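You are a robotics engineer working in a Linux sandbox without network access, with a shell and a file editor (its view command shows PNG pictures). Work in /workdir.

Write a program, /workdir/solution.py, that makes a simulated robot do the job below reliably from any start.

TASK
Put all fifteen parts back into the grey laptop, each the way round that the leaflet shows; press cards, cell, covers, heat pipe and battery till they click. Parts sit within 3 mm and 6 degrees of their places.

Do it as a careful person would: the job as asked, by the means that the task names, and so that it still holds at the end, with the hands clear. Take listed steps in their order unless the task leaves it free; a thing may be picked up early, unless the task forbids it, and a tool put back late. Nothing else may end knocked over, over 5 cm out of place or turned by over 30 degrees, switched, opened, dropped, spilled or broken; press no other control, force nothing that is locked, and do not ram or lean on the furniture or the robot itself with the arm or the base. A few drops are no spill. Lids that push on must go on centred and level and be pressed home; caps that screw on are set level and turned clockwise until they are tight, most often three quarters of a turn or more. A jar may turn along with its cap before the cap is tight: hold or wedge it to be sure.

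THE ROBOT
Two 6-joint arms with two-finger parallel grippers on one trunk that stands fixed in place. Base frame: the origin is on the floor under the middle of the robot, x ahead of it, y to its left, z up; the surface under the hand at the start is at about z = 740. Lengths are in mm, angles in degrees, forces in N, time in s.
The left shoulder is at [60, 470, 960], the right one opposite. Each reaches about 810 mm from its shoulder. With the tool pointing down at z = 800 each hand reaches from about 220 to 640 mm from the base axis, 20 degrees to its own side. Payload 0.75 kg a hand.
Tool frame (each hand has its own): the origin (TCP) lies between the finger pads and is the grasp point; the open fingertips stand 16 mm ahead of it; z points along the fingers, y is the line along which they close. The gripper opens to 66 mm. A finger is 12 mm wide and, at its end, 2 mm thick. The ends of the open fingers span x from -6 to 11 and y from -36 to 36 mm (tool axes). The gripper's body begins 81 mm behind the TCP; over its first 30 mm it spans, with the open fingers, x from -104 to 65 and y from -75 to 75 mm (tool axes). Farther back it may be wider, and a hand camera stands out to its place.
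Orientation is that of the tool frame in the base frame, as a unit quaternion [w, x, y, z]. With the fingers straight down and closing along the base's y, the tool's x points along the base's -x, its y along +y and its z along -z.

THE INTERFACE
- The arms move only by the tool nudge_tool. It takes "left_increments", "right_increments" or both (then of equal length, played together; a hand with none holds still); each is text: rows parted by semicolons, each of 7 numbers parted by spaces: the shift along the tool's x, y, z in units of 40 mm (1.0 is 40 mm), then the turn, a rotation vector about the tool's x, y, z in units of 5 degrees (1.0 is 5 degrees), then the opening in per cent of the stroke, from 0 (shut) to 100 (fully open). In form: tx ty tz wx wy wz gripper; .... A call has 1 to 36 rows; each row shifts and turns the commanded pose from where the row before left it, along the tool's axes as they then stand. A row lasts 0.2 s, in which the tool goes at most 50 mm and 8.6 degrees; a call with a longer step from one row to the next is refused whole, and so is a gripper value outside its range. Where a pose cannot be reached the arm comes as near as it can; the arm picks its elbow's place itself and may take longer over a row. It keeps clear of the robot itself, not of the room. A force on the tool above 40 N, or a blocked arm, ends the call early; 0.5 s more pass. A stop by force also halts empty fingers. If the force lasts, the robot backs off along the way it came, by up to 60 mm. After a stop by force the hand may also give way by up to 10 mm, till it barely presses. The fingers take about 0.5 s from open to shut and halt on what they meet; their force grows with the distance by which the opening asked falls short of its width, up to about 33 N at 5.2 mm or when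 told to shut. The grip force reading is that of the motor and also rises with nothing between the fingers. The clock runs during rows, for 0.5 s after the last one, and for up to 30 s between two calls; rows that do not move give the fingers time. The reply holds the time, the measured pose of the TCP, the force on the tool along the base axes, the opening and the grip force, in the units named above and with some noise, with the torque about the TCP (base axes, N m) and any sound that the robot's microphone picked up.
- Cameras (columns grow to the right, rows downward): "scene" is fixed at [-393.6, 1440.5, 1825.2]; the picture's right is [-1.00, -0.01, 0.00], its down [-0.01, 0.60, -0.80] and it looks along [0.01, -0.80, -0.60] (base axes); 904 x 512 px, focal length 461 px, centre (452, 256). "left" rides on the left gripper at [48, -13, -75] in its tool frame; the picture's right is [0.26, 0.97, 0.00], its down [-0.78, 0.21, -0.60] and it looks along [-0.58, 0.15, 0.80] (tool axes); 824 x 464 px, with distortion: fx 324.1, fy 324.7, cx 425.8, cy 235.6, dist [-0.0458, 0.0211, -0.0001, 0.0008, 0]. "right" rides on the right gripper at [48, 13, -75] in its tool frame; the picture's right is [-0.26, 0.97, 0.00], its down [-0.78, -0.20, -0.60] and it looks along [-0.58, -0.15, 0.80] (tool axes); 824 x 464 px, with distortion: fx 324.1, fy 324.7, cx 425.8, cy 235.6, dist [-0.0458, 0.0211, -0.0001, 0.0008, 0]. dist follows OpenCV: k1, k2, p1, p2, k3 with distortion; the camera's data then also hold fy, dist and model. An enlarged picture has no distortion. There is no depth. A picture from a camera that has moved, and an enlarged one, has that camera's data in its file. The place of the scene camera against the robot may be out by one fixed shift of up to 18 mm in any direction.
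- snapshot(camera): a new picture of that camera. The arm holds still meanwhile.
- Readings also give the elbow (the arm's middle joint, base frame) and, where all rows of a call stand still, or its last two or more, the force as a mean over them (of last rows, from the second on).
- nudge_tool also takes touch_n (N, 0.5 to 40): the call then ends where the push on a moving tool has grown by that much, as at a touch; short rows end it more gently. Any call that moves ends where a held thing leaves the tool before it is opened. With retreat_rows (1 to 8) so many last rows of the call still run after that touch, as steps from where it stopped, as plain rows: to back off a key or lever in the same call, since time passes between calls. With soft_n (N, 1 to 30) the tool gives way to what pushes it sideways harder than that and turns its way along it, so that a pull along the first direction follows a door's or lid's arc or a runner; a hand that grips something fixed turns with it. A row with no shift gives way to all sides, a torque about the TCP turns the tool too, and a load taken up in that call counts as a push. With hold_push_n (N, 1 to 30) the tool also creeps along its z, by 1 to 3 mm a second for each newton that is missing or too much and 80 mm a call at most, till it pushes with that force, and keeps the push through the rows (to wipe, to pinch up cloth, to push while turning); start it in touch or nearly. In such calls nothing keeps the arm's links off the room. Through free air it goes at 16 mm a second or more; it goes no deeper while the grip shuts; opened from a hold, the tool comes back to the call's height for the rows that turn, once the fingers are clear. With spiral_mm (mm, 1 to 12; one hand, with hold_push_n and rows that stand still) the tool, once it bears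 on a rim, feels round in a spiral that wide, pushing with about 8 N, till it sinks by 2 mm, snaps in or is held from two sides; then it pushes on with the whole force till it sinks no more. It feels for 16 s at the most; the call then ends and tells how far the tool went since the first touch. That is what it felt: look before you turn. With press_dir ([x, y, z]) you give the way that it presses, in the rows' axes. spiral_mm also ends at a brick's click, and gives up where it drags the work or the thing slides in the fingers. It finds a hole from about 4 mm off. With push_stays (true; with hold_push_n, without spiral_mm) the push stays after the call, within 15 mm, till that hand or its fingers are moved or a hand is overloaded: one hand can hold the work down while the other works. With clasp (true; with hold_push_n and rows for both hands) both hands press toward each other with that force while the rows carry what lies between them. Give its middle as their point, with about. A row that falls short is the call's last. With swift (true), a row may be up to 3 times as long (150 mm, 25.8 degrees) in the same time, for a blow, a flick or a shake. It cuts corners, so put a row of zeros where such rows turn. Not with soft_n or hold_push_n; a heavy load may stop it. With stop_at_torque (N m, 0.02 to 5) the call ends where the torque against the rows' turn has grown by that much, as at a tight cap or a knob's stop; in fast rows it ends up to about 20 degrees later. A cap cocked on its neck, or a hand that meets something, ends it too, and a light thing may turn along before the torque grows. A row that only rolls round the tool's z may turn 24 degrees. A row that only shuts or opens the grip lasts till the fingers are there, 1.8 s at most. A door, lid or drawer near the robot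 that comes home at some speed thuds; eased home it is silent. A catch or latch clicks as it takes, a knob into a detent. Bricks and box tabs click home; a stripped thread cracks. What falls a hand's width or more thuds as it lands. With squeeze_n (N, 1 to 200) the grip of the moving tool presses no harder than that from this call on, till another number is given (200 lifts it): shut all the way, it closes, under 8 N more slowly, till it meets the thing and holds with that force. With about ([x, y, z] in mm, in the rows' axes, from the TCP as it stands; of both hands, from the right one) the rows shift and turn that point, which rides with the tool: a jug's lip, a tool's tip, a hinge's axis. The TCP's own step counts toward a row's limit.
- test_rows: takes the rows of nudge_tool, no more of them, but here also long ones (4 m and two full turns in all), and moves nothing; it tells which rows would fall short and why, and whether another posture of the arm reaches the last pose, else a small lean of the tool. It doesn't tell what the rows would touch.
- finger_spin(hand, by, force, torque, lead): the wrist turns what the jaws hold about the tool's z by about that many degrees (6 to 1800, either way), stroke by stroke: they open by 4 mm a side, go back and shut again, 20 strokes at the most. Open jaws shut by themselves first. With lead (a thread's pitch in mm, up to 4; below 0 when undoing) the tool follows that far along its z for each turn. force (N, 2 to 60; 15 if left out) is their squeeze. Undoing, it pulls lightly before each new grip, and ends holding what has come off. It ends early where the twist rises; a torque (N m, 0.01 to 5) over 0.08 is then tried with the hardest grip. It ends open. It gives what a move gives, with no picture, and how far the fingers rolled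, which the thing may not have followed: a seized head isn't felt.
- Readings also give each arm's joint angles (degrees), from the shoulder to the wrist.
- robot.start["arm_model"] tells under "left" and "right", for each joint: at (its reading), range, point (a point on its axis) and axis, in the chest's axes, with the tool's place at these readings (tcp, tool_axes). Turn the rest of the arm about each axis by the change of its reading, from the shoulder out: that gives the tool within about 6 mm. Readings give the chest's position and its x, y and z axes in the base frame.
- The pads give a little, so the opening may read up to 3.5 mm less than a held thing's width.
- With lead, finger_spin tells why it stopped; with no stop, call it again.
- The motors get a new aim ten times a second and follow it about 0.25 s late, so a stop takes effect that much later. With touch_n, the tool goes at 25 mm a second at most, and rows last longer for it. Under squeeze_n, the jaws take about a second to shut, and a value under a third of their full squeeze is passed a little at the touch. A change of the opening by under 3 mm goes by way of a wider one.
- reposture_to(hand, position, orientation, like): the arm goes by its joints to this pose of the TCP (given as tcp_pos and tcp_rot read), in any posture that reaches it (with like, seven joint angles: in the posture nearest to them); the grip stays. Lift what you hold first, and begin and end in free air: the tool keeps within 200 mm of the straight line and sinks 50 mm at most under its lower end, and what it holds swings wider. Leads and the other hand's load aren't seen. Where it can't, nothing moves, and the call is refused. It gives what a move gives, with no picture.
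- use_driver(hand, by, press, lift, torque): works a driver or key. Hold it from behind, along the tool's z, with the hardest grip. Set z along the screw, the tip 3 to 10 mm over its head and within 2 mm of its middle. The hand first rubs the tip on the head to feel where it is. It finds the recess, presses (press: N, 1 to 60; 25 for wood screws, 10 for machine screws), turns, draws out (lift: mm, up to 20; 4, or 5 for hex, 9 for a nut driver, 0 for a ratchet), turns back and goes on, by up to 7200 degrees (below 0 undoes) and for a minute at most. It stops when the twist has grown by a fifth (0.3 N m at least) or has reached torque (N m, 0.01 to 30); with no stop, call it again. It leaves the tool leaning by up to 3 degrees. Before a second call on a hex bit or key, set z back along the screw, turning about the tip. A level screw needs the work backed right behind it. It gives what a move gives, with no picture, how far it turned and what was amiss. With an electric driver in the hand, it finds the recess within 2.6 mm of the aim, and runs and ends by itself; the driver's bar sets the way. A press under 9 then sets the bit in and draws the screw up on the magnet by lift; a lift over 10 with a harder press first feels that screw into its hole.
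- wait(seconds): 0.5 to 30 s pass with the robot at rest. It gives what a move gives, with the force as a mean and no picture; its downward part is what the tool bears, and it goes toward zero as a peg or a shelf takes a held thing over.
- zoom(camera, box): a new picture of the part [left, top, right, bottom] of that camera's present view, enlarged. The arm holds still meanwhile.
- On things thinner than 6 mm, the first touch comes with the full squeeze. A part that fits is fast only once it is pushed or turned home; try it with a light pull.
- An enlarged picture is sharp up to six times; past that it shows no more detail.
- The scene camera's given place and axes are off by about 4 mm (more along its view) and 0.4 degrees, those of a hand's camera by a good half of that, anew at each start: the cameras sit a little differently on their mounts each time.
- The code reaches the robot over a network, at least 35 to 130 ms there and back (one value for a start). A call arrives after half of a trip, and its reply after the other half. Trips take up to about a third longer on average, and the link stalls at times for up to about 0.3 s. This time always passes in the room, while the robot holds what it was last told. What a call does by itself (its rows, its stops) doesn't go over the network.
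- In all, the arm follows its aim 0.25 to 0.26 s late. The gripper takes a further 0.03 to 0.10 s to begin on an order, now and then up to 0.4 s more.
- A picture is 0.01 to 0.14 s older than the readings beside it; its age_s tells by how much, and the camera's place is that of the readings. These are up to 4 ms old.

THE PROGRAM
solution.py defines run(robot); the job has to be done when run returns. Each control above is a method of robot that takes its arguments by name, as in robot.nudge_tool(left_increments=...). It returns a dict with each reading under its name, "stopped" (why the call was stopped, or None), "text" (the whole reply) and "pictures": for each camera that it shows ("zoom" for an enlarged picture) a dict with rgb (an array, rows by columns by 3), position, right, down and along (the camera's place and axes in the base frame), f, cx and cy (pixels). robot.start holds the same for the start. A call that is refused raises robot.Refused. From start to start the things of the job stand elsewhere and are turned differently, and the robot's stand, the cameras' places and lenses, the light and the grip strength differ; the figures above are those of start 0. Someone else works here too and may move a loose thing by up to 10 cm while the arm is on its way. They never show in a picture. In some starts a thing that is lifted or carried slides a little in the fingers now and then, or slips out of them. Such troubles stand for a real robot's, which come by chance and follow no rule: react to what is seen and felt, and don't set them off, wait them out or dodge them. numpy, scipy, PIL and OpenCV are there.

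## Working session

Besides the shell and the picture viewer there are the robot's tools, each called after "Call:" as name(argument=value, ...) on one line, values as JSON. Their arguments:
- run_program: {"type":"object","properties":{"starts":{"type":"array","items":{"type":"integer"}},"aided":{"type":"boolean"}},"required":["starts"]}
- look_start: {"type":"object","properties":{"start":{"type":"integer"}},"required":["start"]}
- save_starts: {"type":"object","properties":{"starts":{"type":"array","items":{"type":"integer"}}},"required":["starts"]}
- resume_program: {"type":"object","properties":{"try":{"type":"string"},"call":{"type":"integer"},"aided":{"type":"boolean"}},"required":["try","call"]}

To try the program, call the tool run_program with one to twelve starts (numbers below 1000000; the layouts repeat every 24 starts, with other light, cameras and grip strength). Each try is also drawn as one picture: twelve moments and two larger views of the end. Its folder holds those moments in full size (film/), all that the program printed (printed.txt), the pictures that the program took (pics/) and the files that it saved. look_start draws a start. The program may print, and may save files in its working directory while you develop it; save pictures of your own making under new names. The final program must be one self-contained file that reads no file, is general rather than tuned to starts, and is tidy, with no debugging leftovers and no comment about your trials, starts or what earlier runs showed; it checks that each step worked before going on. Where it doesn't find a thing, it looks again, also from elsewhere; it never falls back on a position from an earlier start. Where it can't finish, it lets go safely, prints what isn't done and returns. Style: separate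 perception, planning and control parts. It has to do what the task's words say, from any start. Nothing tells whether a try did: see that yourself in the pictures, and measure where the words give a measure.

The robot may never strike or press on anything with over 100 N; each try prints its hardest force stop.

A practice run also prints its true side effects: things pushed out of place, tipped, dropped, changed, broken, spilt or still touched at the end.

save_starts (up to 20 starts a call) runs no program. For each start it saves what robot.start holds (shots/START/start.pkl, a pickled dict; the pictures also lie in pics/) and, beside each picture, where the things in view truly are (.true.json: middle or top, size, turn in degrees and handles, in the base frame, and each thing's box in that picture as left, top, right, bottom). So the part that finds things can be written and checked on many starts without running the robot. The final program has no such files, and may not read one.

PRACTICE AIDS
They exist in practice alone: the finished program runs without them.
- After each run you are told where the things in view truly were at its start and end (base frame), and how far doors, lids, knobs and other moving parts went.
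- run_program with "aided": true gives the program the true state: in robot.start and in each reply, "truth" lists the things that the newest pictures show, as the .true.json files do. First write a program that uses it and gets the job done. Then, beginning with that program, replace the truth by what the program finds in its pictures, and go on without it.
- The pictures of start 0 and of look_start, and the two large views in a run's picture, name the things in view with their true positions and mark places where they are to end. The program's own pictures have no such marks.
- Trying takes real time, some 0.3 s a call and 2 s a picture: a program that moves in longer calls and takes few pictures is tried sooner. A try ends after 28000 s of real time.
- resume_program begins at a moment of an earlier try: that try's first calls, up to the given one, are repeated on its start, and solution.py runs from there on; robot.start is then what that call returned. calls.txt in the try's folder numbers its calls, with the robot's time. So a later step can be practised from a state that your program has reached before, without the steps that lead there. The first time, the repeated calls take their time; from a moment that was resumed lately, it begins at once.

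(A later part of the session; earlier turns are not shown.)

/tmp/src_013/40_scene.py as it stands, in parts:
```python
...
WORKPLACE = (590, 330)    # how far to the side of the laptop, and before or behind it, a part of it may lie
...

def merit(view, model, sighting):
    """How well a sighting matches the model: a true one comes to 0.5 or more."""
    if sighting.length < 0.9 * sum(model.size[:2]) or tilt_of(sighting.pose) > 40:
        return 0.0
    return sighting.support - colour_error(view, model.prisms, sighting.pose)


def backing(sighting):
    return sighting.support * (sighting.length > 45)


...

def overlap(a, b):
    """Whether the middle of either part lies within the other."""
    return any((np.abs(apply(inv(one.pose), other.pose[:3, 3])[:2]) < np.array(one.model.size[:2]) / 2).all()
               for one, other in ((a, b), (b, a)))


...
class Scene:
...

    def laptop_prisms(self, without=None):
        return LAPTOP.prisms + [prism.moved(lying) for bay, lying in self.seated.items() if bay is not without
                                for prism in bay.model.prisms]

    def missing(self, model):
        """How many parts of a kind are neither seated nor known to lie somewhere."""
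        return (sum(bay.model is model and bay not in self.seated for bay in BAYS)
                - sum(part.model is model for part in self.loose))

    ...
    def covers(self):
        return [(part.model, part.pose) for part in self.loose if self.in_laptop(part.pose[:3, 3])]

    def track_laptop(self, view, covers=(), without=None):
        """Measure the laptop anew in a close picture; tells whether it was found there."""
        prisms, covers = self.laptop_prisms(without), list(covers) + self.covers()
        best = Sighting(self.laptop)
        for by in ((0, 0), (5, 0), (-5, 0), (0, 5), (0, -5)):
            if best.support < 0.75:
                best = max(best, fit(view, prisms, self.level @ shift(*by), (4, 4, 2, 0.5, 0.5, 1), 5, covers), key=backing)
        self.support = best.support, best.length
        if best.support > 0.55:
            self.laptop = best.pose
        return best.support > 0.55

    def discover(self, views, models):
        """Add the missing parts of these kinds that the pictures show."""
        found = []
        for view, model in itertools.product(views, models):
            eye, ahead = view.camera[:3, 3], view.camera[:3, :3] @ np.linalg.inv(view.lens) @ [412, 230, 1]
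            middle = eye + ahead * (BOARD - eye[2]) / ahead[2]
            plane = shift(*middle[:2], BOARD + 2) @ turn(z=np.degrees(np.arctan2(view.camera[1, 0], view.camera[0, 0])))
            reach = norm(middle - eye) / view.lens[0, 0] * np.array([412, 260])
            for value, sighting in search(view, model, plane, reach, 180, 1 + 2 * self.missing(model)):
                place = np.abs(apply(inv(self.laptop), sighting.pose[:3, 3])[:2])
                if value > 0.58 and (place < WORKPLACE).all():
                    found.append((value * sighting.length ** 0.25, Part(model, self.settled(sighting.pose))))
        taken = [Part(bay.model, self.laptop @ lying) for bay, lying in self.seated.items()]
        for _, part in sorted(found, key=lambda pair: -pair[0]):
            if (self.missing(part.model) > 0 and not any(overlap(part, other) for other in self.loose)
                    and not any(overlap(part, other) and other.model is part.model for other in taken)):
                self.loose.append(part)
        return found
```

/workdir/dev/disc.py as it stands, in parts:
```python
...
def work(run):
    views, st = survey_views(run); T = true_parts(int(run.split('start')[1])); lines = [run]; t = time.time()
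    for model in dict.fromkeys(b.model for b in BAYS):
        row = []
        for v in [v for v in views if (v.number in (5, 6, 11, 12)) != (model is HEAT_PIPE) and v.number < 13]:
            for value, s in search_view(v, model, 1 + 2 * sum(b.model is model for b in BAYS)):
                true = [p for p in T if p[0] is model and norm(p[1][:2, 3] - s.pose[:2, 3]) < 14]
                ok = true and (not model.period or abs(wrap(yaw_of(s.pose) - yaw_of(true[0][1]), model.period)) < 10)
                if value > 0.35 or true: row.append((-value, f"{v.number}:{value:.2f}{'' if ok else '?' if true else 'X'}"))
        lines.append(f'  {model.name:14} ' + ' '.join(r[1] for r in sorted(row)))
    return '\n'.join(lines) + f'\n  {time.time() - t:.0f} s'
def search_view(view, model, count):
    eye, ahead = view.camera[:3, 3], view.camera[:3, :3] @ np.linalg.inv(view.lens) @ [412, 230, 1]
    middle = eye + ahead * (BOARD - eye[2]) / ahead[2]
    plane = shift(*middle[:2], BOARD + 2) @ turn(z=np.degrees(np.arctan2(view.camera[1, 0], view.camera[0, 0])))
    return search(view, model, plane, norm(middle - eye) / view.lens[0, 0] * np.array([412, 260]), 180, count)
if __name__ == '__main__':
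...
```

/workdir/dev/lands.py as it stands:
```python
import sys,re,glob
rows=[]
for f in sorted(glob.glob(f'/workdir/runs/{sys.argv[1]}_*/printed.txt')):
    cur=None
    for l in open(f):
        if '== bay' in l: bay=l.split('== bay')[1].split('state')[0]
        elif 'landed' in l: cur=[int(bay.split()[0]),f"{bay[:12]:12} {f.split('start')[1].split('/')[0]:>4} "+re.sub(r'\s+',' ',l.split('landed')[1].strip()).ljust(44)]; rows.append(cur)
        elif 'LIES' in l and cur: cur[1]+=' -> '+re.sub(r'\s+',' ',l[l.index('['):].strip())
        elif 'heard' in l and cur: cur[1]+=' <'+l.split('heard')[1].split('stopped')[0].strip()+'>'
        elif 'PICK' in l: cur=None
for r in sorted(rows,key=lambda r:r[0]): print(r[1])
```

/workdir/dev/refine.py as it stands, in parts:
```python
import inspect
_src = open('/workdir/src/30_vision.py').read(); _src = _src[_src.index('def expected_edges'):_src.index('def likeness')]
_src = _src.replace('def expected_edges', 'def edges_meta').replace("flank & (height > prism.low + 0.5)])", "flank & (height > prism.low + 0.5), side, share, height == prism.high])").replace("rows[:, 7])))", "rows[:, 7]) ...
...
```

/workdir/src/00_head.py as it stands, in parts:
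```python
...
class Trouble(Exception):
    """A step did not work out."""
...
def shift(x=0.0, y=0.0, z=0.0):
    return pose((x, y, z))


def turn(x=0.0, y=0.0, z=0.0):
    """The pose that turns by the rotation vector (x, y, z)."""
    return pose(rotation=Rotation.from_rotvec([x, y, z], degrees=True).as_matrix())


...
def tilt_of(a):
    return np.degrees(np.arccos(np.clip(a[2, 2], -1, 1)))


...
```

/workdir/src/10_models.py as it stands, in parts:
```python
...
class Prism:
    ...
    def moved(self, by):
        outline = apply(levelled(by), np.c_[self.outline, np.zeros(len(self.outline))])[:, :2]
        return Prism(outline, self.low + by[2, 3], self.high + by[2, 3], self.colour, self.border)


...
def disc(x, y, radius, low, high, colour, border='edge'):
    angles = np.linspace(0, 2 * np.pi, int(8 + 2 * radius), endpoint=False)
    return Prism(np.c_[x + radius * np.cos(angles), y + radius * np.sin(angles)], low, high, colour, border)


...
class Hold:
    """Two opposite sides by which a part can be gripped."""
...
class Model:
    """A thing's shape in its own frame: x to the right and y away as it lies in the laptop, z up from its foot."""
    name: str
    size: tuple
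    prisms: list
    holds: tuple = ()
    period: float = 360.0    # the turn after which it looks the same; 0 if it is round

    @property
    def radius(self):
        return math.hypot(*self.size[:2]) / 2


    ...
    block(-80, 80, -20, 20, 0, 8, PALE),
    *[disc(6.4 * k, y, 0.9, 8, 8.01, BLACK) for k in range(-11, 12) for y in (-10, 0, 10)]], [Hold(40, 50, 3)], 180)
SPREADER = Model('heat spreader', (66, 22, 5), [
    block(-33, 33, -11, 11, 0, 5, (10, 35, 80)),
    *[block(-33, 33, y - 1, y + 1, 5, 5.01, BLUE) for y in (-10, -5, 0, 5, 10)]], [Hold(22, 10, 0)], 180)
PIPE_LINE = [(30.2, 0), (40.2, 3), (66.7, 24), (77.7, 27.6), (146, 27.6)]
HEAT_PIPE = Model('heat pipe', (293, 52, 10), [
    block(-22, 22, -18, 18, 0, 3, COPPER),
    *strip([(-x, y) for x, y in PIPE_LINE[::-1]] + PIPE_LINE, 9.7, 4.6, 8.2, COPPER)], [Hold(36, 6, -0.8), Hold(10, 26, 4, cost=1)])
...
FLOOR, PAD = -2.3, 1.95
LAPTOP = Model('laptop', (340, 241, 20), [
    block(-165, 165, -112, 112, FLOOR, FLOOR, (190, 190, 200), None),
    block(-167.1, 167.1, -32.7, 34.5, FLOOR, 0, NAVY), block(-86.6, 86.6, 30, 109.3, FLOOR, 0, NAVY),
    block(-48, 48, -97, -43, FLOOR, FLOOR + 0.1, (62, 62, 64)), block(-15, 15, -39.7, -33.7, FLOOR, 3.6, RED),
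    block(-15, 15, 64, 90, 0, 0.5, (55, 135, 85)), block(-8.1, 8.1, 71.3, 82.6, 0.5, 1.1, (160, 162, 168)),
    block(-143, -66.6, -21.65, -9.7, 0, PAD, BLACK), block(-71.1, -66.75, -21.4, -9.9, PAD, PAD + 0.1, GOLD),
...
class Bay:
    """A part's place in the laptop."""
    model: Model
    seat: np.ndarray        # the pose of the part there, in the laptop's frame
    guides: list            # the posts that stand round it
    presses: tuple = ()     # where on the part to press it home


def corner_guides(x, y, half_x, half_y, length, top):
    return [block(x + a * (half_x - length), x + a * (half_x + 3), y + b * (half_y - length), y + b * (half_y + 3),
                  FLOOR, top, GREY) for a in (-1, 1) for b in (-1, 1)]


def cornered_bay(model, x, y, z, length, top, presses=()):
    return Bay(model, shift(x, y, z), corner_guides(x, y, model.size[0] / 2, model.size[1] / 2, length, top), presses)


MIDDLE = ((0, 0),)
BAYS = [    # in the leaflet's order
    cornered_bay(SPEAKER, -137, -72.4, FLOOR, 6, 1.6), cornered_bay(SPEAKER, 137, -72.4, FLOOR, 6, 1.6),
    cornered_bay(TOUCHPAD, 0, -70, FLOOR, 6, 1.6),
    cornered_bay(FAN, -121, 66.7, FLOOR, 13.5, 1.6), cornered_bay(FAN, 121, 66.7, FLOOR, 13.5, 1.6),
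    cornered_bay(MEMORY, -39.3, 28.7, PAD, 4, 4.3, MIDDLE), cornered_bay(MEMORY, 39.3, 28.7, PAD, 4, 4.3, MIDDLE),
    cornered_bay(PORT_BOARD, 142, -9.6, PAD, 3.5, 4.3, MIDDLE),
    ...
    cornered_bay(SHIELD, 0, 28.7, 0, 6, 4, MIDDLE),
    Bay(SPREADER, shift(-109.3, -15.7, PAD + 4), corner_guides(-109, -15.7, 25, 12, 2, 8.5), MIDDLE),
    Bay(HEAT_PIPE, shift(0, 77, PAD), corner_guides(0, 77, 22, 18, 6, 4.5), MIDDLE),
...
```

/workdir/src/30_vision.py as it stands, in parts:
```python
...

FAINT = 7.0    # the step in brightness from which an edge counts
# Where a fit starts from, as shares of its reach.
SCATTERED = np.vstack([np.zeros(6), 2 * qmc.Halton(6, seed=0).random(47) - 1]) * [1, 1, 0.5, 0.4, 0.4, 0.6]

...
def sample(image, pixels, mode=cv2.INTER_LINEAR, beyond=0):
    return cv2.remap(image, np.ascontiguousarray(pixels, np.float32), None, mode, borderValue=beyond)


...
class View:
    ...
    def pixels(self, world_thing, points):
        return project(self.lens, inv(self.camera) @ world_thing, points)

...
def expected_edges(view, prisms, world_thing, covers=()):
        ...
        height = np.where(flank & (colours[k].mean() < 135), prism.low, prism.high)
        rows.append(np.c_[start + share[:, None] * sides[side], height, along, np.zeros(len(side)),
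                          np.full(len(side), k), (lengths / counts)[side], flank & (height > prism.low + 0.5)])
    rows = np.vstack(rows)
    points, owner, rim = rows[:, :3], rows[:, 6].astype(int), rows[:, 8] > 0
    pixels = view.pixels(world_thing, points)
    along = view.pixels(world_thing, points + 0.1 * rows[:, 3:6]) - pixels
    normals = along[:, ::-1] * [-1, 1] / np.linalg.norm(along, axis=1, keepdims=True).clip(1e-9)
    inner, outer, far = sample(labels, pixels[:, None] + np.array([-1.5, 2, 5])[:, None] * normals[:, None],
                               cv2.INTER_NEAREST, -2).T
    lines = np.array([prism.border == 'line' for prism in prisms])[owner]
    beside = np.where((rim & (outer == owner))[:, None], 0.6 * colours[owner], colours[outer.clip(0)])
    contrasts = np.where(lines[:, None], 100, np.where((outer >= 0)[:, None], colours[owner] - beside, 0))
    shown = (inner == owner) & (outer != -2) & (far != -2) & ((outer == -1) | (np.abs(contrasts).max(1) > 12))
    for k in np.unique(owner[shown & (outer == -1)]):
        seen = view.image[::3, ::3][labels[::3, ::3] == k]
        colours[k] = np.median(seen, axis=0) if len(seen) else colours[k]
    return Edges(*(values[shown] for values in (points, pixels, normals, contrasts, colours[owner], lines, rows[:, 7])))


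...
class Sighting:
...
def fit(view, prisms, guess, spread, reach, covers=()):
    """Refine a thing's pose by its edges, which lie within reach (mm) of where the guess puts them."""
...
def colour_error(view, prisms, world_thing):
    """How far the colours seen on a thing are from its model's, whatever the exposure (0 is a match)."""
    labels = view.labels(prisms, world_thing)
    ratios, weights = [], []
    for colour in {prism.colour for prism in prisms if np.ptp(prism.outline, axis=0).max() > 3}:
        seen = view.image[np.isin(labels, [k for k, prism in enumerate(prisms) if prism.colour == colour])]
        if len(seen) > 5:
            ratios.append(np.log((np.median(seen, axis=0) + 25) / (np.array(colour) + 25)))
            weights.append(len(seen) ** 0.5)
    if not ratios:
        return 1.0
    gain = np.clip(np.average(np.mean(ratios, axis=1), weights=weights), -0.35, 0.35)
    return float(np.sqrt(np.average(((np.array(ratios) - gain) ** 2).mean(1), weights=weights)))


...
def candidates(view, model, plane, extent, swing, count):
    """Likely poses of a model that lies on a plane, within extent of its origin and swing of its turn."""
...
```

View /tmp/a.png

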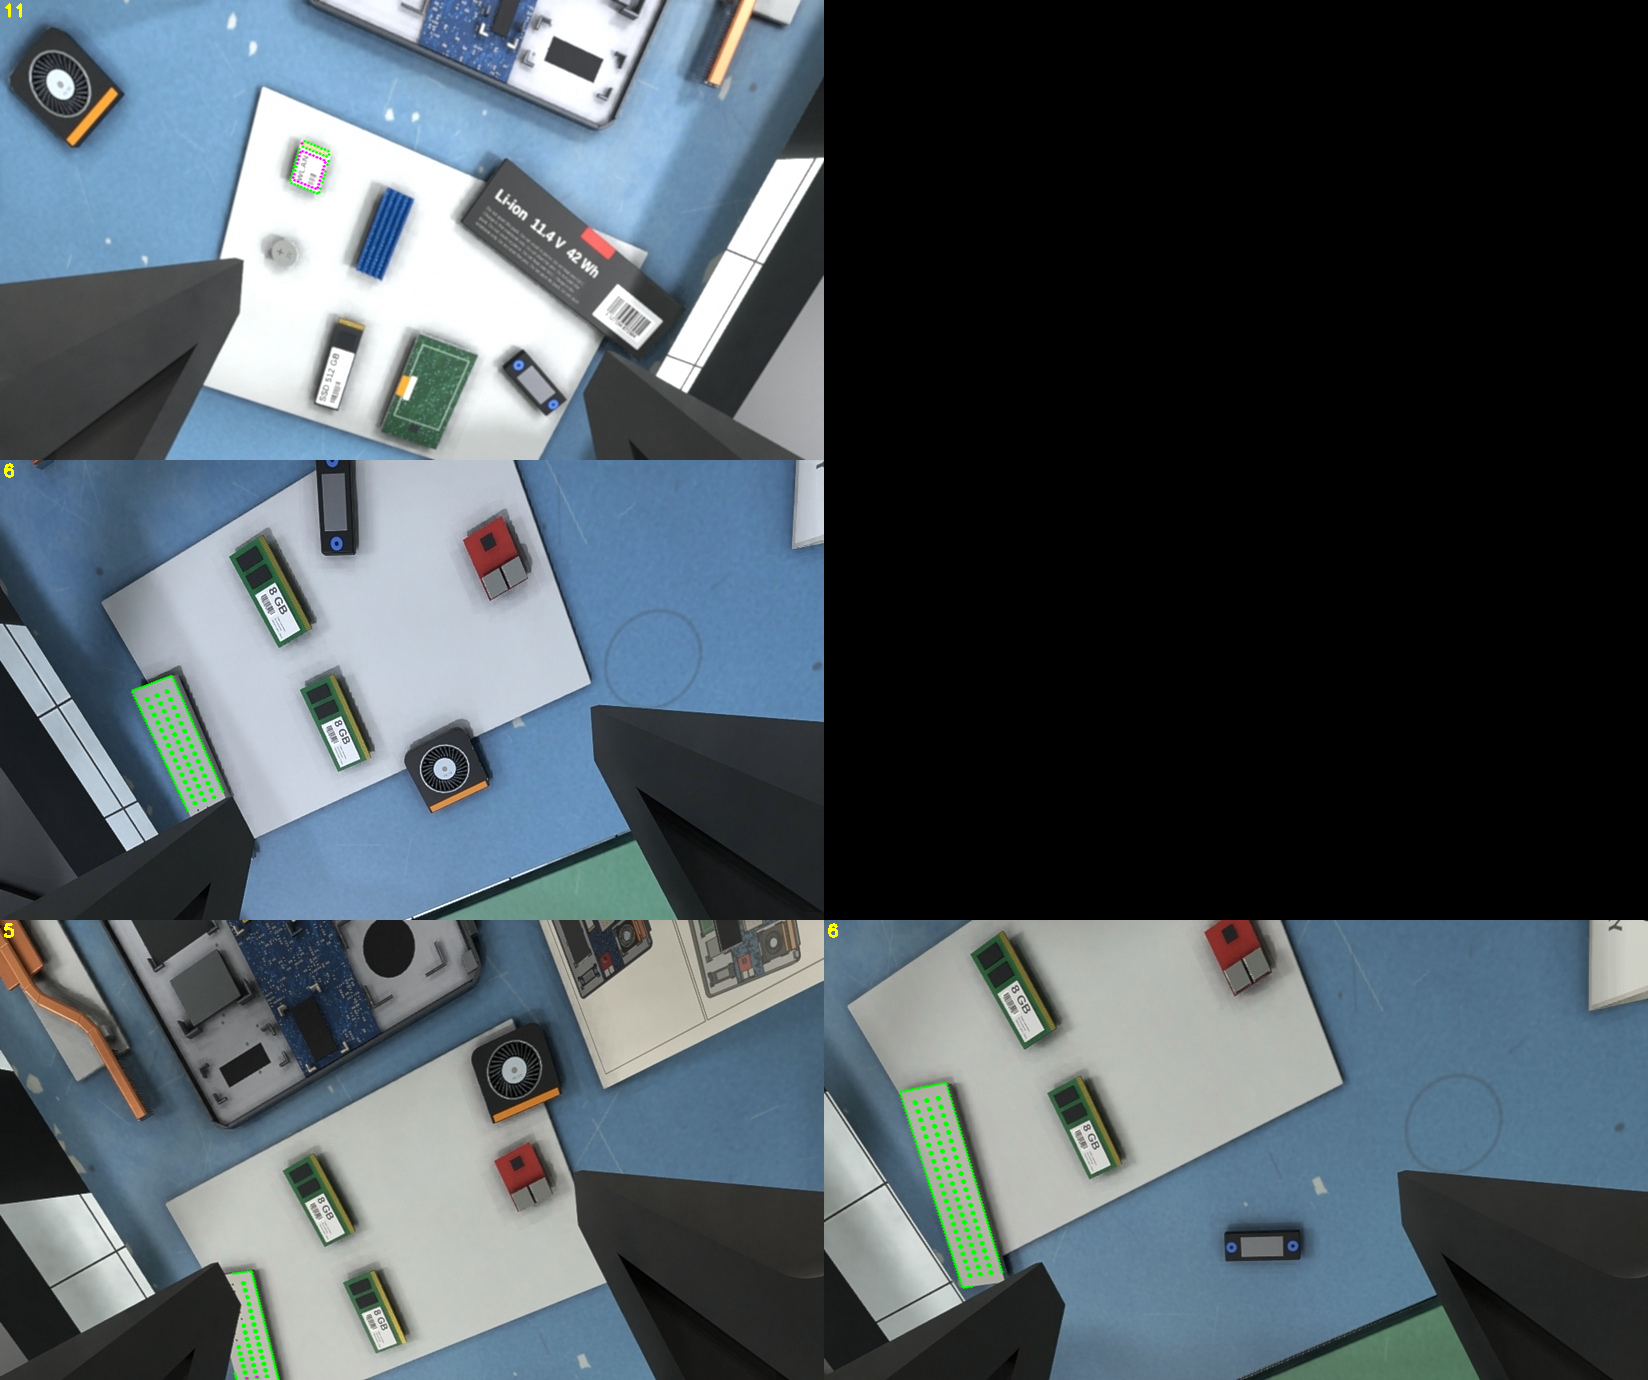

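```bash
cd /workdir && grep -h -o "heard .*" runs/01[0-3]*/printed.txt | sed 's/[0-9.]\+ N/N/' | cut -c1-160 | sort | uniq -c | sort -rn | head -20; python dev/lands.py 013 | cut -c1-260; grep -h '!!' runs/013*/printed.txt | cut -c1-200
```

```text
     37 heard snap stopped None
      9 heard pop stopped None
      3 heard None stopped stopped in row 2 (left hand): the force on the tool passed its limit at N (the readings are from after the stop); the commanded pose is now t
      1 heard None stopped stopped in row 4 (right hand): the held thing left the tool; the commanded pose is now the measured one
      1 heard None stopped stopped in row 3 (right hand): the force on the tool passed its limit at N (the readings are from after the stop); the commanded pose is now 
      1 heard None stopped stopped in row 3 (left hand): the force on the tool passed its limit at N (the readings are from after the stop); the commanded pose is now t
      1 heard None stopped stopped in row 1 (left hand): the force on the tool passed its limit at N (the readings are from after the stop); the commanded pose is now t
 0 speaker      0 [-0.1 1.43 3.65] [ 2.4 -2.07 -0.31]          -> [ 0.06 -0.47 -0.2 ] [-0.59 -0.43 -0.09]
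 0 speaker      1 [ 0.77 -0.27 0.08] [ 0.74 -0.52 -0.06]       -> [-1.24 -0.66 1.57] [ 0.79 -0.28 0.17]
 0 speaker     11 [-0.79 -0.57 1.32] [ 0.62 1.81 -0.3 ]        -> [-0.56 -0.49 -0.39] [-0.8 0.42 -0.11]
 0 speaker     20 [ 0.44 -0.28 0.63] [-0.23 0.01 -0.15]        -> [ 0.15 -0.08 -0.96] [-0.06 0.69 -0.3 ]
 1 speaker      0 [-0.91 1.22 0.66] [ 0.9 0.41 -0.61]          -> [0.35 0.87 0.49] [ 0.47 -0.17 -0.33]
 1 speaker      1 [0.9 0.31 1.64] [-0.04 -1.24 0.21]           -> [ 0.02 -0.09 0.89] [-0.01 -0.66 -0.13]
 1 speaker     11 [-0.14 -0.81 0.61] [-1.14 -0.53 0.14]        -> [-0.07 -0.53 -0.71] [-0.18 0.39 0.06]
 1 speaker     20 [-0.79 1.54 1.82] [ 1.99 0.76 -0.43]         -> [ 0.06 -0.45 0.12] [0.6 0.4 0.02]
 2 touchpad     0 [ 0.21 -1.64 -1.27] [ 0.17 -0.1 -0.02]       -> [-0.02 -0.4 -3.49] [0.34 0.34 0.17]
 2 touchpad     1 [ 1.3 -0.87 2.54] [1.14 0.82 0.03]           -> [ 0.05 -0.31 0.19] [0.56 0.67 0.24]
 2 touchpad    11 [0.25 0.44 1.43] [ 0.37 0.14 -0.12]          -> [1.59 0.42 0.44] [ 0.86 1.29 -0.06]
 2 touchpad    11 [-0.23 -0.33 2.82] [ 0.26 0.13 -0.37]        -> [ 0.4 0.03 -0.03] [ 1.09 0.59 -0.1 ]
 2 touchpad    20 [0.45 1.34 1.41] [-0.15 0.39 0.02]           -> [-0.24 -0.27 -0.37] [0.86 0.46 0.12]
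 3 fan          0 [-1.32 -1.12 0.83] [ 1.15 -1.11 0.19]        -> [-0.23 -1.07 -1.08] [-2.32 1.89 -0. ]
 3 fan          0 [1.27 0.31 2.25] [ 0.26 -0.54 -0.14]         -> [-0.28 1.39 -0.06] [-0.57 -0.4 0.02]
 3 fan          1 [1.94 1.12 4.11] [-0.51 -2.35 -0.09]         -> [-0.18 2.22 0.66] [-0.21 -0.61 -0.15]
 3 fan         11 [-0.3 1.08 2.14] [-0.93 -0.13 0.25]          -> [0.64 1.65 0.51] [-0.2 0.53 -0.01]
 4 fan          0 [1.47 0.84 4.58] [ 0.38 1.24 -0.2 ]          -> [-0. 0.41 0.34] [-1.2 -1.69 -0.18]
 4 fan         11 [-0.43 0.26 2.5 ] [-0.46 0.21 0.07]          -> [-0.42 1.26 0.72] [-0.79 -0.47 -0.43]
 5 memory mo    0 [0.6 0.42 1.6 ] [-0.64 -0.08 -0. ]           <snap> <pop> -> [-0.07 0.24 2.11] [-0.25 -0.66 0.39]
 5 memory mo    1 [0.78 1.1 1.82] [-0.89 0.77 -0.29]           <snap> <pop> -> [0.45 0.17 2.17] [-0.38 -0.78 0.94]
 5 memory mo   11 [ 0.15 -1. 0.88] [-0.27 -0.62 0.06]          -> [ 0.11 -0.06 0.9 ] [-0.45 -0.46 -0.13]
 5 memory mo   20 [-0.42 0.3 2.33] [-0.3 -0.18 0.5 ]           <snap> -> [-0.08 -0.22 0.69] [-0.15 -0.69 0.54]
 6 memory mo    0 [ 0.37 -0.78 1.81] [ 0.18 1.24 -0.17]        <snap> <pop> -> [ 0.36 -0.53 0.55] [-0.8 -0.1 -0.1]
 6 memory mo    1 [0.48 0.32 0.63] [ 0.38 -0.17 -0.21]         <snap> -> [-0.08 -0.06 0.55] [-0.7 -0.03 -0.23]
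 6 memory mo   11 [-0.84 -0.2 1.66] [-0.34 -0.4 0.17]          <snap> <pop> -> [ 0.02 -0. 1.92] [-0.51 -0.01 0.1 ]
 6 memory mo   20 [-0.48 0.37 2.31] [ 0.06 -0.04 0.35]         <snap> <pop> -> [-0.11 0.18 1.79] [-0.25 -0.21 0.67]
 7 port boar    0 [1.33 0.24 0.31] [-0.14 1.36 -0.22]          -> [-0.74 -1.65 -0.09] [ 0.4 0.9 -0.31] <snap> -> [-0.68 -0.15 -0.24] [ -1.21 -10.25 0.32]
 7 port boar    1 [ 0.94 0.05 -0.33] [-0.15 -0.51 -0.24]       -> [ 0.56 0.22 -0.2 ] [ 2.47 -8.14 1.61] <snap> -> [0.08 0.17 1.16] [-0.56 -9.07 1.55]
 7 port boar   11 [-0.89 -0.41 0.98] [-1.12 -0.65 0.05]        -> [-0.22 -0.08 0.42] [ 0.29 -0.86 0.03]
 7 port boar   20 [-0.23 -0.5 0.62] [-0.24 0.04 0.25]          -> [-0.21 0.05 0.32] [-1.71 -8.55 0.18] <snap> -> [-0.34 0.01 0.37] [-0.14 -0.01 -0.08]
 8 wireless     0 [1.19 0.47 2.8 ] [-1.15 -0.02 -0.52]         <snap> -> [0.27 0.1 1.88] [ 0.31 -0.64 -0.44]
 8 wireless     1 [ 1.15 -0.39 3.39] [-0.42 0.24 -0.04]        <snap> -> [0.26 0.47 2.49] [-0.96 -6.79 -0.82]
 8 wireless     1 [ 0.64 -0.4 1.38] [-0.8 0.25 -0.01]          -> [-0.2 0.07 3.25] [ 0.67 -10.49 1.16] <snap> -> [-0.05 0.18 1.41] [ -1.04 -10.61 1.07]
 8 wireless    11 [ 0.03 -0.25 0.46] [-0.86 -0.9 0.12]         -> [ 0.58 -0. 1.21] [-0.15 -4.71 0.61]
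 8 wireless    20 [-0.23 1.17 2.12] [-1.18 0.15 -0.37]         <snap> -> [ 0.41 -0.03 1.19] [ 0.88 -0.66 -0.08]
 9 clock cel    0 [-1.74 -0.65 -3.51] [ 0.5 1.16 -0.09]        -> [-0.17 -0.93 -0.58] [ 0.08 -0.14 0.05] <None>
 10 drive ca    0 [1.6 1.11 4.59] [ 1.54 -0.62 -0.09]          -> [ 0.28 -0.36 -0.72] [-2.94 -4.09 -0.09] <snap> -> [ 0.04 -0.07 -0.07] [-5.51 -1.49 0.04]
 10 drive ca    1 [1.14 0.42 5.93] [ 0.87 -1.99 -0.4 ]         -> [-2.39 -3.86 1.61] [-0.05 0.08 -1.07]
 10 drive ca    1 [ 1.55 -1.43 -0.62] [ 1.8 -0.19 0.42]        <snap> <pop> -> [ 1.19 -0.17 -3.44] [ 5.81 -4.32 0.71]
 10 drive ca   11 [-1.38 -0.4 -0.31] [ 1.43 0.03 -0.6 ]        -> [-1.11 0.9 -3.53] [-0.35 0.31 -0.9 ] <snap> -> [ 0.22 0.38 -0.82] [-0.03 -0.73 -0.78]
 10 drive ca   20 [-0.35 1.22 0.16] [ 2.35 1.69 -0.08]         -> [-2.21 0. 0.21] [ 0.43 -1.7 -0.03] -> [-4.27 -0.56 -0.52] [ 0.16 -0.78 -0.03]
 10 drive ca   20 [-0.94 0.23 0.14] [-0.13 -0.31 -0.08]        <snap> <pop> -> [0.37 0.24 0.93] [-1.15 -0.77 -0.02]
 11 shield      0 [-0.63 0.93 2.81] [ 0.44 -0.7 -0.08]         -> [0.23 0.63 3.05] [ 0.6 -1.11 0.45] <None>
 11 shield      0 [ 0.49 -1.6 0.52] [ 0.36 -0.03 0.21]         -> [ 0.23 -0.11 1. ] [ 0.1 -0.03 0.28]
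 11 shield      1 [ 0.21 -1.03 4.57] [-0.02 0.43 -0.13]        -> [4.74 1.96 4.84] [-0.9 0.37 -0.12]
 11 shield      1 [-0.39 -0.43 1.39] [-0.15 -0.57 -0.08]       <snap> -> [-0.1 0.19 0.75] [-0.28 -0.04 -0.06]
 11 shield     11 [-0.12 1.3 1.68] [ 0.48 -0.38 -0.16]         <snap> -> [0.12 0.32 0.85] [-0.16 0. 0. ]
 11 shield     20 [0.82 0.11 0.8 ] [-0.29 0.03 -0.24]          -> [0.11 0.24 0.72] [-0.45 0.08 -0.16]
 12 heat spr    0 [ 1.43 -1.08 3.22] [ 2.42 -1.04 -0.58]       -> [ 0.77 -0.02 3.29] [ 0.33 -0.21 0.06] <snap> -> [ 0.75 -0. 3.2 ] [-1.9 0.39 -0.09]
 12 heat spr    1 [1.54 1.16 3.47] [ 1.22 -1.6 -0.52]          -> [ 0.55 -0.11 3.55] [-0.47 0.09 -0.26]
 12 heat spr   11 [0.3 0.86 3.33] [ 0.37 -0.76 0.33]           -> [ 0.8 -0.3 3.6] [-0.68 0.32 -0.22] <snap> -> [ 0.7 -0.13 2.88] [-2.65 0.45 -0.3 ]
 12 heat spr   20 [0.56 2.19 3.23] [ 1.14 -1.79 -0.01]         -> [ 0.73 -0.54 3.67] [-0.36 -0.33 -0.29]
 13 heat pip   20 [-0.46 0.17 1.4 ] [-1.71 1.04 0.16]          -> [ 0.04 -0.25 1.96] [-0.7 0.47 0.45] <snap> -> [ 0.13 -0.34 -0.76] [-2.53 0.26 0.2 ]
 14 battery     0 [ 0.92 -1.65 0.07] [-0.19 0.27 -0.28]        -> [ 0.47 -0.03 -1.2 ] [ 0.35 0.86 -0.02]
 14 battery     1 [1.27 0.12 5.21] [-1.1 -0.75 0.08]           <snap> -> [ 1.02 -0.26 -0.28] [ 0.11 1.07 -0.22]
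 14 battery    11 [ 0.15 -0.56 0. ] [ 0.23 0.33 -0.08]         <snap> -> [ 0.41 -0.12 -1.16] [ 0.38 0.99 -0.25]
 14 battery    20 [ 1.4 -0.38 2.81] [ 0.94 -1.03 -0.27]        -> [ 2.64 -0.32 3.13] [-0.8 -0.78 -0.13] -> [ 3.73 -0.52 1.94] [-1.25 -1.13 0.02]
 14 battery    20 [0.54 0.52 1.35] [-0.84 0.35 -0.39]          <snap> -> [ 0.41 -0.13 -1.44] [ 0.58 0.93 -0.21]
 509.7 #373 !! clock cell: stopped in row 3 (left hand): the force on the tool passed its limit at 40 N (the readings are from after the stop); the commanded pose is now the measured one
 530.9 #390 !! clock cell: the laptop is not where it should be
 569.8 #400 !! clock cell: the clock cell is not where it should be
 579.7 #405 !! clock cell: the clock cell is not where it should be
 600.2 #413 !! clock cell: the clock cell had to be put back
 615.8 #426 !! clock cell: the fingers missed the clock cell
 639.0 #441 !! clock cell: the fingers missed the clock cell
 664.7 #457 !! clock cell: the fingers missed the clock cell
 688.5 #472 !! clock cell: the fingers missed the clock cell
 711.5 #487 !! clock cell: the fingers missed the clock cell
 733.1 #501 !! clock cell: the clock cell is not where it should be
 772.7 #523 !! drive card: the drive card had to be put back
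 891.6 #605 !! shield: stopped in row 3 (right hand): the force on the tool passed its limit at 40 N (the readings are from after the stop); the commanded pose is now the measured one
1013.6 #701 !! heat pipe: the heat pipe is no longer where it was
1021.1 #705 !! heat pipe: the heat pipe is no longer where it was
1028.7 #709 !! heat pipe: the heat pipe is no longer where it was
1036.0 #713 !! heat pipe: the heat pipe is no longer where it was
1043.6 #717 !! heat pipe: the heat pipe is no longer where it was
1051.2 #721 !! heat pipe: the heat pipe is no longer where it was
1058.6 #725 !! heat pipe: the heat pipe is no longer where it was
1066.0 #729 !! heat pipe: the heat pipe is no longer where it was
1133.1 #779 !! not fitted: clock cell, heat pipe
 487.6 #328 !! wireless card: stopped in row 4 (right hand): the held thing left the tool; the commanded pose is now the measured one
 504.1 #339 !! wireless card: the wireless card is out of reach
 506.9 #341 !! wireless card: the wireless card is out of reach
 508.9 #343 !! wireless card: the wireless card is out of reach
 599.5 #394 !! clock cell: the clock cell is not where it should be
 622.0 #409 !! clock cell: the clock cell is not where it should be
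 647.7 #427 !! clock cell: the clock cell is not where it should be
 672.9 #445 !! clock cell: stopped in row 1 (left hand): the force on the tool passed its limit at 40 N (the readings are from after the stop); the commanded pose is now the measured one
 698.4 #463 !! clock cell: the clock cell is not where it should be
 725.1 #482 !! clock cell: the clock cell is not where it should be
 747.7 #496 !! clock cell: the fingers missed the clock cell
 773.7 #517 !! drive card: the drive card had to be put back
 796.0 #535 !! drive card: the drive card had to be put back
1018.5 #711 !! heat pipe: the heat pipe is no longer where it was
1026.2 #715 !! heat pipe: the heat pipe is no longer where it was
1033.9 #719 !! heat pipe: the heat pipe is no longer where it was
1041.6 #723 !! heat pipe: the heat pipe is no longer where it was
1049.2 #727 !! heat pipe: the heat pipe is no longer where it was
1056.8 #731 !! heat pipe: the heat pipe is no longer where it was
1064.5 #735 !! heat pipe: the heat pipe is no longer where it was
1072.0 #739 !! heat pipe: the heat pipe is no longer where it was
1140.4 #776 !! not fitted: fan, clock cell, heat pipe
 443.8 #307 !! clock cell: the clock cell is not where it should be
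 468.0 #323 !! clock cell: the clock cell is not where it should be
 492.4 #339 !! clock cell: the clock cell is not where it should be
 518.4 #356 !! clock cell: the clock cell is not where it should be
 541.3 #370 !! clock cell: stopped in row 2 (left hand): the force on the tool passed its limit at 40 N (the readings are from after the stop); the commanded pose is now the measured one
 566.9 #388 !! clock cell: the clock cell is not where it should be
 589.4 #402 !! clock cell: the fingers missed the clock cell
 616.6 #423 !! drive card: the drive card had to be put back
 767.7 #528 !! heat pipe: the heat pipe is no longer where it was
 774.7 #532 !! heat pipe: the heat pipe is no longer where it was
 781.9 #536 !! heat pipe: the heat pipe is no longer where it was
 788.9 #540 !! heat pipe: the heat pipe is no longer where it was
 796.1 #544 !! heat pipe: the heat pipe is no longer where it was
 803.1 #548 !! heat pipe: the heat pipe is no longer where it was
 810.0 #552 !! heat pipe: the heat pipe is no longer where it was
 816.9 #556 !! heat pipe: the heat pipe is no longer where it was
 865.1 #586 !! not fitted: clock cell, heat pipe
 370.5 #250 !! clock cell: stopped in row 2 (left hand): the force on the tool passed its limit at 40 N (the readings are from after the stop); the commanded pose is now the measured one
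 448.4 #295 !! clock cell: the clock cell is not where it should be
 521.4 #336 !! clock cell: the clock cell is not where it should be
 594.1 #378 !! clock cell: the clock cell is not where it should be
 670.6 #423 !! clock cell: the clock cell is not where it should be
 747.3 #468 !! clock cell: the clock cell is not where it should be
 822.9 #513 !! clock cell: the fingers missed the clock cell
 891.6 #554 !! clock cell: stopped in row 2 (left hand): the force on the tool passed its limit at 44 N (the readings are from after the stop); the commanded pose is now the measured one
 972.0 #605 !! drive card: the laptop is not where it should be
 999.4 #614 !! drive card: the laptop is not where it should be
1024.4 #621 !! drive card: the laptop is not where it should be
1200.7 #744 !! heat pipe: the heat pipe is no longer where it was
1405.7 #893 !! not fitted: fan, fan, clock cell
```

```bash
cd /workdir && python - <<'EOF'
import re
def sub(path, old, new, count=1):
    s = open(path).read(); assert old in s, (path, old[:60]); open(path, 'w').write(s.replace(old, new, count))

# ---- models
p = 'src/10_models.py'
sub(p, """    period: float = 360.0    # the turn after which it looks the same; 0 if it is round
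""", """    period: float = 360.0    # the turn after which it looks the same; 0 if it is round
    repeat: tuple = ()       # the step by which a pattern on it repeats
""")
sub(p, "for y in (-10, 0, 10)]], [Hold(40, 50, 3)], 180)", "for y in (-10, 0, 10)]],\n    [Hold(40, 50, 3)], 180, (6.4, 0))")
sub(p, "[Hold(22, 10, 0)], 180)", "[Hold(22, 10, 0)], 180, (0, 5))")
sub(p, "    presses: tuple = ()     # where on the part to press it home\n", "    clicks: bool = True     # whether a catch takes the part\n")
s = open(p).read()
s = s.replace("def cornered_bay(model, x, y, z, length, top, presses=()):", "def cornered_bay(model, x, y, z, length, top, clicks=True):")
s = s.replace("length, top), presses)", "length, top), clicks)").replace("MIDDLE = ((0, 0),)\n", "").replace(", MIDDLE)", ")")
s = s.replace("FLOOR, 6, 1.6)", "FLOOR, 6, 1.6, False)").replace("FLOOR, 13.5, 1.6)", "FLOOR, 13.5, 1.6, False)")
s = s.replace("shift(-109.3, -15.7, PAD + 4), corner_guides(-109, -15.7, 25, 12, 2, 8.5)", "shift(-108.7, -15.7, 6.7), corner_guides(-108.7, -15.7, 25, 12, 2, 9)")
open(p, 'w').write(s)

# ---- vision
p = 'src/30_vision.py'
sub(p, "FAINT = 7.0    # the step in brightness from which an edge counts\n", "FAINT = 7.0         # the step in brightness from which an edge counts\nBLEACHED = 238.0    # the brightness from which a picture shows little more than white\n")
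sub(p, """    inner, outer, far = sample(labels, pixels[:, None] + np.array([-1.5, 2, 5])[:, None] * normals[:, None],
                               cv2.INTER_NEAREST, -2).T
""", """    across = pixels[:, None] + np.array([-1.5, 2, 5])[:, None] * normals[:, None]
    inner, outer, far = sample(labels, across, cv2.INTER_NEAREST, -2).T
    bleached = sample(view.image, across[:, :2]).mean(2).min(1) > BLEACHED
""")
sub(p, "((outer == -1) | (np.abs(contrasts).max(1) > 12))", "((outer == -1) | (np.abs(contrasts).max(1) > 12) & ~bleached)")
sub(p, """    ratios, weights = [], []
    for colour in {prism.colour for prism in prisms if np.ptp(prism.outline, axis=0).max() > 3}:
        seen = view.image[np.isin(labels, [k for k, prism in enumerate(prisms) if prism.colour == colour])]
        if len(seen) > 5:
            ratios.append(np.log((np.median(seen, axis=0) + 25) / (np.array(colour) + 25)))
            weights.append(len(seen) ** 0.5)
    if not ratios:
        return 1.0
    gain = np.clip(np.average(np.mean(ratios, axis=1), weights=weights), -0.35, 0.35)
    return float(np.sqrt(np.average(((np.array(ratios) - gain) ** 2).mean(1), weights=weights)))
""", """    gains, squares, weights = np.geomspace(0.7, 1.6, 25)[:, None], [], []
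    for colour in {prism.colour for prism in prisms if np.ptp(prism.outline, axis=0).max() > 3}:
        seen = view.image[np.isin(labels, [k for k, prism in enumerate(prisms) if prism.colour == colour])]
        if len(seen) > 5:
            expected = np.minimum(gains * np.add(colour, 25), 250 + 25)
            squares.append((np.log((np.median(seen, axis=0) + 25) / expected) ** 2).mean(1))
            weights.append(len(seen) ** 0.5)
    return float(np.average(squares, axis=0, weights=weights).min() ** 0.5) if weights else 1.0
""")

# ---- scene
p = 'src/40_scene.py'
s = open(p).read()
a, b = s.index('def merit('), s.index('def overlap(')
s = s[:a] + '''def backing(model, sighting):
    """How well the edges in a picture bear out a sighting; not at all if too little of the part is in view."""
    return sighting.support * (sighting.length > 0.45 * min(sum(model.size[:2]), 150) and tilt_of(sighting.pose) < 50)


def merit(view, model, sighting):
    """How well a sighting matches the model in shape and colour: a true one comes to 0.5 or more."""
    return backing(model, sighting) - colour_error(view, model.prisms, sighting.pose)


def twin_turns(model):
    """The turns after which a part's outline looks the same though the part does not."""
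    return np.arange(0, model.period or 1, 360 if model is HEAT_PIPE else 90 if model.size[0] == model.size[1] else 180)


def fit_part(view, model, guess, spread, reach):
    """Like fit; a pattern on the part can hold a fit some steps off, so the next steps are tried as well."""
    best = fit(view, model.prisms, guess, spread, reach)
    for way in (-1, 1) if model.repeat and best.support > 0.5 else ():
        step = shift(*np.multiply(way, model.repeat))
        while backing(model, other := fit(view, model.prisms, best.pose @ step, spread, 1.5)) > best.support + 0.015:
            best = other
    return best


def search(view, model, plane, extent, count):
    """The things on a plane that look most like a part, as (merit, sighting)."""
    turns, reach = twin_turns(model), float(np.clip(model.radius / 5, 4, 18))
    spread, found = (5, 5, 4, 3, 3, 5) if model.period else (5, 5, 3, 1, 1, 1), []
    for guess in candidates(view, model, plane, extent, model.period / len(turns) / 2, count):
        sightings = [fit_part(view, model, guess, spread, reach)]
        if sightings[0].support > 0.3:
            sightings += [fit_part(view, model, guess @ turn(z=angle), spread, reach) for angle in turns[1:]]
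        found.append(max(((merit(view, model, s), s) for s in sightings), key=lambda pair: pair[0]))
    return found


def sight(view, model, guess, doubt):
    """Measure a part that lies within about doubt (mm) of the guess and is seldom tilted from it."""
    def near(start, within):
        swing = min(5.0, 1 + np.degrees(within / model.radius))
        steady = fit_part(view, model, start, (within, within, min(within, 3), 0.7, 0.7, swing), 2.5 * within)
        if not model.period or steady.support > 0.93:
            return steady
        tilted = fit_part(view, model, steady.pose, (2, 2, 3, 5, 5, swing), 5)
        return tilted if backing(model, tilted) > backing(model, steady) + 0.06 else steady

    best = near(guess, doubt)
    if backing(model, best) < 0.8 and doubt > 2:
        others = [near(start, 2.5) for start in candidates(view, model, guess, (4 * doubt, 4 * doubt), 15, 2)]
        best = max([best] + others, key=lambda sighting: backing(model, sighting) + 0.05 * (sighting is best))
    return best


def sight_held(view, model, held):
    """Measure a part in the hand, where it can only have slid and swung between the pads."""
    closing, best = np.abs(held[1, :3]), Sighting(view.tool @ held)
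    for slide, swing in ((1.5, 2.0), (6.0, 10.0)):
        spread = np.r_[slide - (slide - 0.7) * closing, 1.2 + swing * closing] if model.period else (slide, 0.5, 1, 1, 1, 1)
        seen = fit_part(view, model, view.tool @ held, spread, 3 * slide)
        if backing(model, seen) > backing(model, best) + 0.1:
            best = seen
        if backing(model, best) > 0.8:
            break
    return best


def identify(view, model, guess):
    """The pose of a part near the guess, whichever way round it lies, or None."""
    sightings = [sight(view, model, guess @ turn(z=angle), 5) for angle in twin_turns(model)]
    value, best = max(((merit(view, model, s), s) for s in sightings), key=lambda pair: pair[0])
    return best.pose if value > 0.5 else None


''' + s[b:]
a, b = s.index('    def track_laptop('), s.index('    def discover(')
s = s[:a] + '''    def track_laptop(self, view, covers):
        """Measure the laptop anew in a close picture."""
        seen = fit(view, self.laptop_prisms(), self.level, (3, 3, 2, 0.5, 0.5, 0.8), 9, covers + self.covers())
        if seen.support < 0.55 or seen.length < 60:
            raise Trouble('the laptop is not where it should be')
        self.laptop = seen.pose

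''' + s[b:]
s = s.replace("""    def laptop_prisms(self, without=None):
        return LAPTOP.prisms + [prism.moved(lying) for bay, lying in self.seated.items() if bay is not without
                                for prism in bay.model.prisms]
""", """    def laptop_prisms(self):
        return LAPTOP.prisms + [prism.moved(lying) for bay, lying in self.seated.items() for prism in bay.model.prisms]
""")
s = s.replace("search(view, model, plane, reach, 180, 1 + 2 * self.missing(model))", "search(view, model, plane, reach, 2 + 2 * self.missing(model))")
s = s.replace("if value > 0.58 and (place < WORKPLACE).all():", "if value > 0.58 and sighting.length > 0.9 * sum(model.size[:2]) and (place < WORKPLACE).all():")
s = s.replace("                self.loose.append(part)\n        return found\n", "                self.loose.append(part)\n")
open(p, 'w').write(s)
sub('dev/disc.py', "np.array([412, 260]), 180, count)", "np.array([412, 260]), count)")
sub('dev/disc.py', "1 + 2 * sum(b.model", "2 + 2 * sum(b.model")
sub('dev/disc.py', "if value > 0.35 or true:", "if s.length > 0.9 * sum(model.size[:2]) and (value > 0.45 or true):")
EOF
export OMP_NUM_THREADS=1; grep -n "BAYS = " -A16 src/10_models.py; time python dev/disc.py 013_start0 013_start1 013_start11 013_start20
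```

```text
156:BAYS = [    # in the leaflet's order
157-    cornered_bay(SPEAKER, -137, -72.4, FLOOR, 6, 1.6, False), cornered_bay(SPEAKER, 137, -72.4, FLOOR, 6, 1.6, False),
158-    cornered_bay(TOUCHPAD, 0, -70, FLOOR, 6, 1.6, False),
159-    cornered_bay(FAN, -121, 66.7, FLOOR, 13.5, 1.6, False), cornered_bay(FAN, 121, 66.7, FLOOR, 13.5, 1.6, False),
160-    cornered_bay(MEMORY, -39.3, 28.7, PAD, 4, 4.3), cornered_bay(MEMORY, 39.3, 28.7, PAD, 4, 4.3),
161-    cornered_bay(PORT_BOARD, 142, -9.6, PAD, 3.5, 4.3),
162-    cornered_bay(WIRELESS, 46.35, -15.7, PAD, 3.5, 4.3),
163-    Bay(CELL, shift(-14.1, -15.6, PAD), corner_guides(-14.1, -15.6, 8.5, 6, 1, 4.3)),
164-    cornered_bay(DRIVE, -104.7, -15.7, PAD, 3.5, 4.3),
165-    cornered_bay(SHIELD, 0, 28.7, 0, 6, 4),
166-    Bay(SPREADER, shift(-108.7, -15.7, 6.7), corner_guides(-108.7, -15.7, 25, 12, 2, 9)),
167-    Bay(HEAT_PIPE, shift(0, 77, PAD), corner_guides(0, 77, 22, 18, 6, 4.5)),
168-    cornered_bay(BATTERY, 0, -70, 2.6, 9, 6.3)]
169-
170-STROKE = 66.0
171-# One finger as two convex pieces, in the tool's frame with the gripper shut.
172-FINGER_BLADE = np.array([[9.1, 0, 15.1], [9.1, 1.55, 15.3], [-0.9, 0, 15.1], [-0.9, 1.4, 15.3], [20.9, 4.9, -40.7],
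013_start0
  speaker        11:0.90 5:0.86 12:0.76 12:0.51X 12:0.27 11:0.08
  touchpad       11:0.76 12:0.75
  fan            5:0.86 5:0.86 11:0.84 11:0.83 11:0.83
  memory module  5:0.82 5:0.82 6:0.81 6:0.80 6:0.37
  port board     5:0.84 6:0.82
  wireless card  11:0.63 5:0.51X 11:0.50X 12:0.50X
  clock cell     11:0.82 6:0.57X 12:0.55X 11:0.53X 5:0.52X 5:0.49X
  drive card     12:0.85 11:0.73
  shield         5:0.98 6:0.98 6:0.98 12:0.81X 12:0.79X 11:0.77X 11:0.76X 11:0.75X 12:0.74X 6:0.49X
  heat spreader  11:0.76 11:0.76
  heat pipe      7:0.67 4:0.51 10:0.45 1:0.18
  battery        11:0.69 12:0.59
  35 s
013_start1
  speaker        6:0.90 12:0.88 11:0.48X 12:0.46X 12:0.08
  touchpad       12:0.77 11:0.76
  fan            11:0.88 5:0.86 5:0.85 5:-0.05?
  memory module  5:0.82 5:0.81 6:0.80 6:0.80 6:0.41 6:0.37
  port board     6:0.86 5:0.82
  wireless card  11:0.76
  clock cell     12:0.91 11:0.87 11:0.64X 5:0.49X 5:0.47X 6:0.47X
  drive card     11:0.79 12:0.73
  shield         6:0.98 6:0.98 6:0.89X
  heat spreader  11:0.74 11:0.74 12:0.73 12:0.73
  heat pipe      1:0.76 10:0.66 4:0.33
  battery        11:0.89 12:0.76
  35 s
013_start11
  speaker        12:0.93 11:0.90 12:0.55X 11:0.55X 6:0.45 6:0.00
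  touchpad       11:0.80 12:0.78
  fan            6:0.85 6:0.85 12:0.79 12:0.78 11:0.75 11:0.75 11:-0.17?
  memory module  6:0.81 5:0.81 6:0.81 5:0.79
  port board     6:0.85 5:0.79
  wireless card  11:0.77
  clock cell     11:0.86 6:0.63X 5:0.55X 6:0.50X 11:0.50X 12:0.47X
  drive card     11:0.70 12:0.68
  shield         6:0.97 6:0.97 5:0.97 6:0.50X 6:0.46X
  heat spreader  11:0.73 11:0.69
  heat pipe      1:0.84 4:0.57 10:0.44
  battery        12:0.74
  34 s
013_start20
  speaker        6:0.90 12:0.89 5:0.89 11:0.86 5:0.38 5:0.11
  touchpad       11:0.77 11:0.77 12:0.72 12:0.71
  fan            6:0.84 6:0.84 11:0.81 11:0.80 12:0.75 12:0.45 6:0.24? 11:0.13 12:0.12
  memory module  5:0.81 6:0.81 6:0.81
  port board     6:0.83 5:0.81
  wireless card  11:0.74 12:0.47X 6:0.47X 12:0.46X
  clock cell     12:0.90 11:0.87 6:0.58X 6:0.52X 11:0.50X 5:0.48X 6:0.47X
  drive card     11:0.78 11:0.76 12:0.72 12:0.70
  shield         6:0.85 6:0.46X
  heat spreader  12:0.83 11:0.67 11:0.67
  heat pipe      1:0.81 7:0.78 4:0.68 10:0.63
  battery        11:0.74 11:0.74 12:0.66 12:0.66
  33 s
real	1m10.301s
user	2m6.962s
sys	0m10.825s
```

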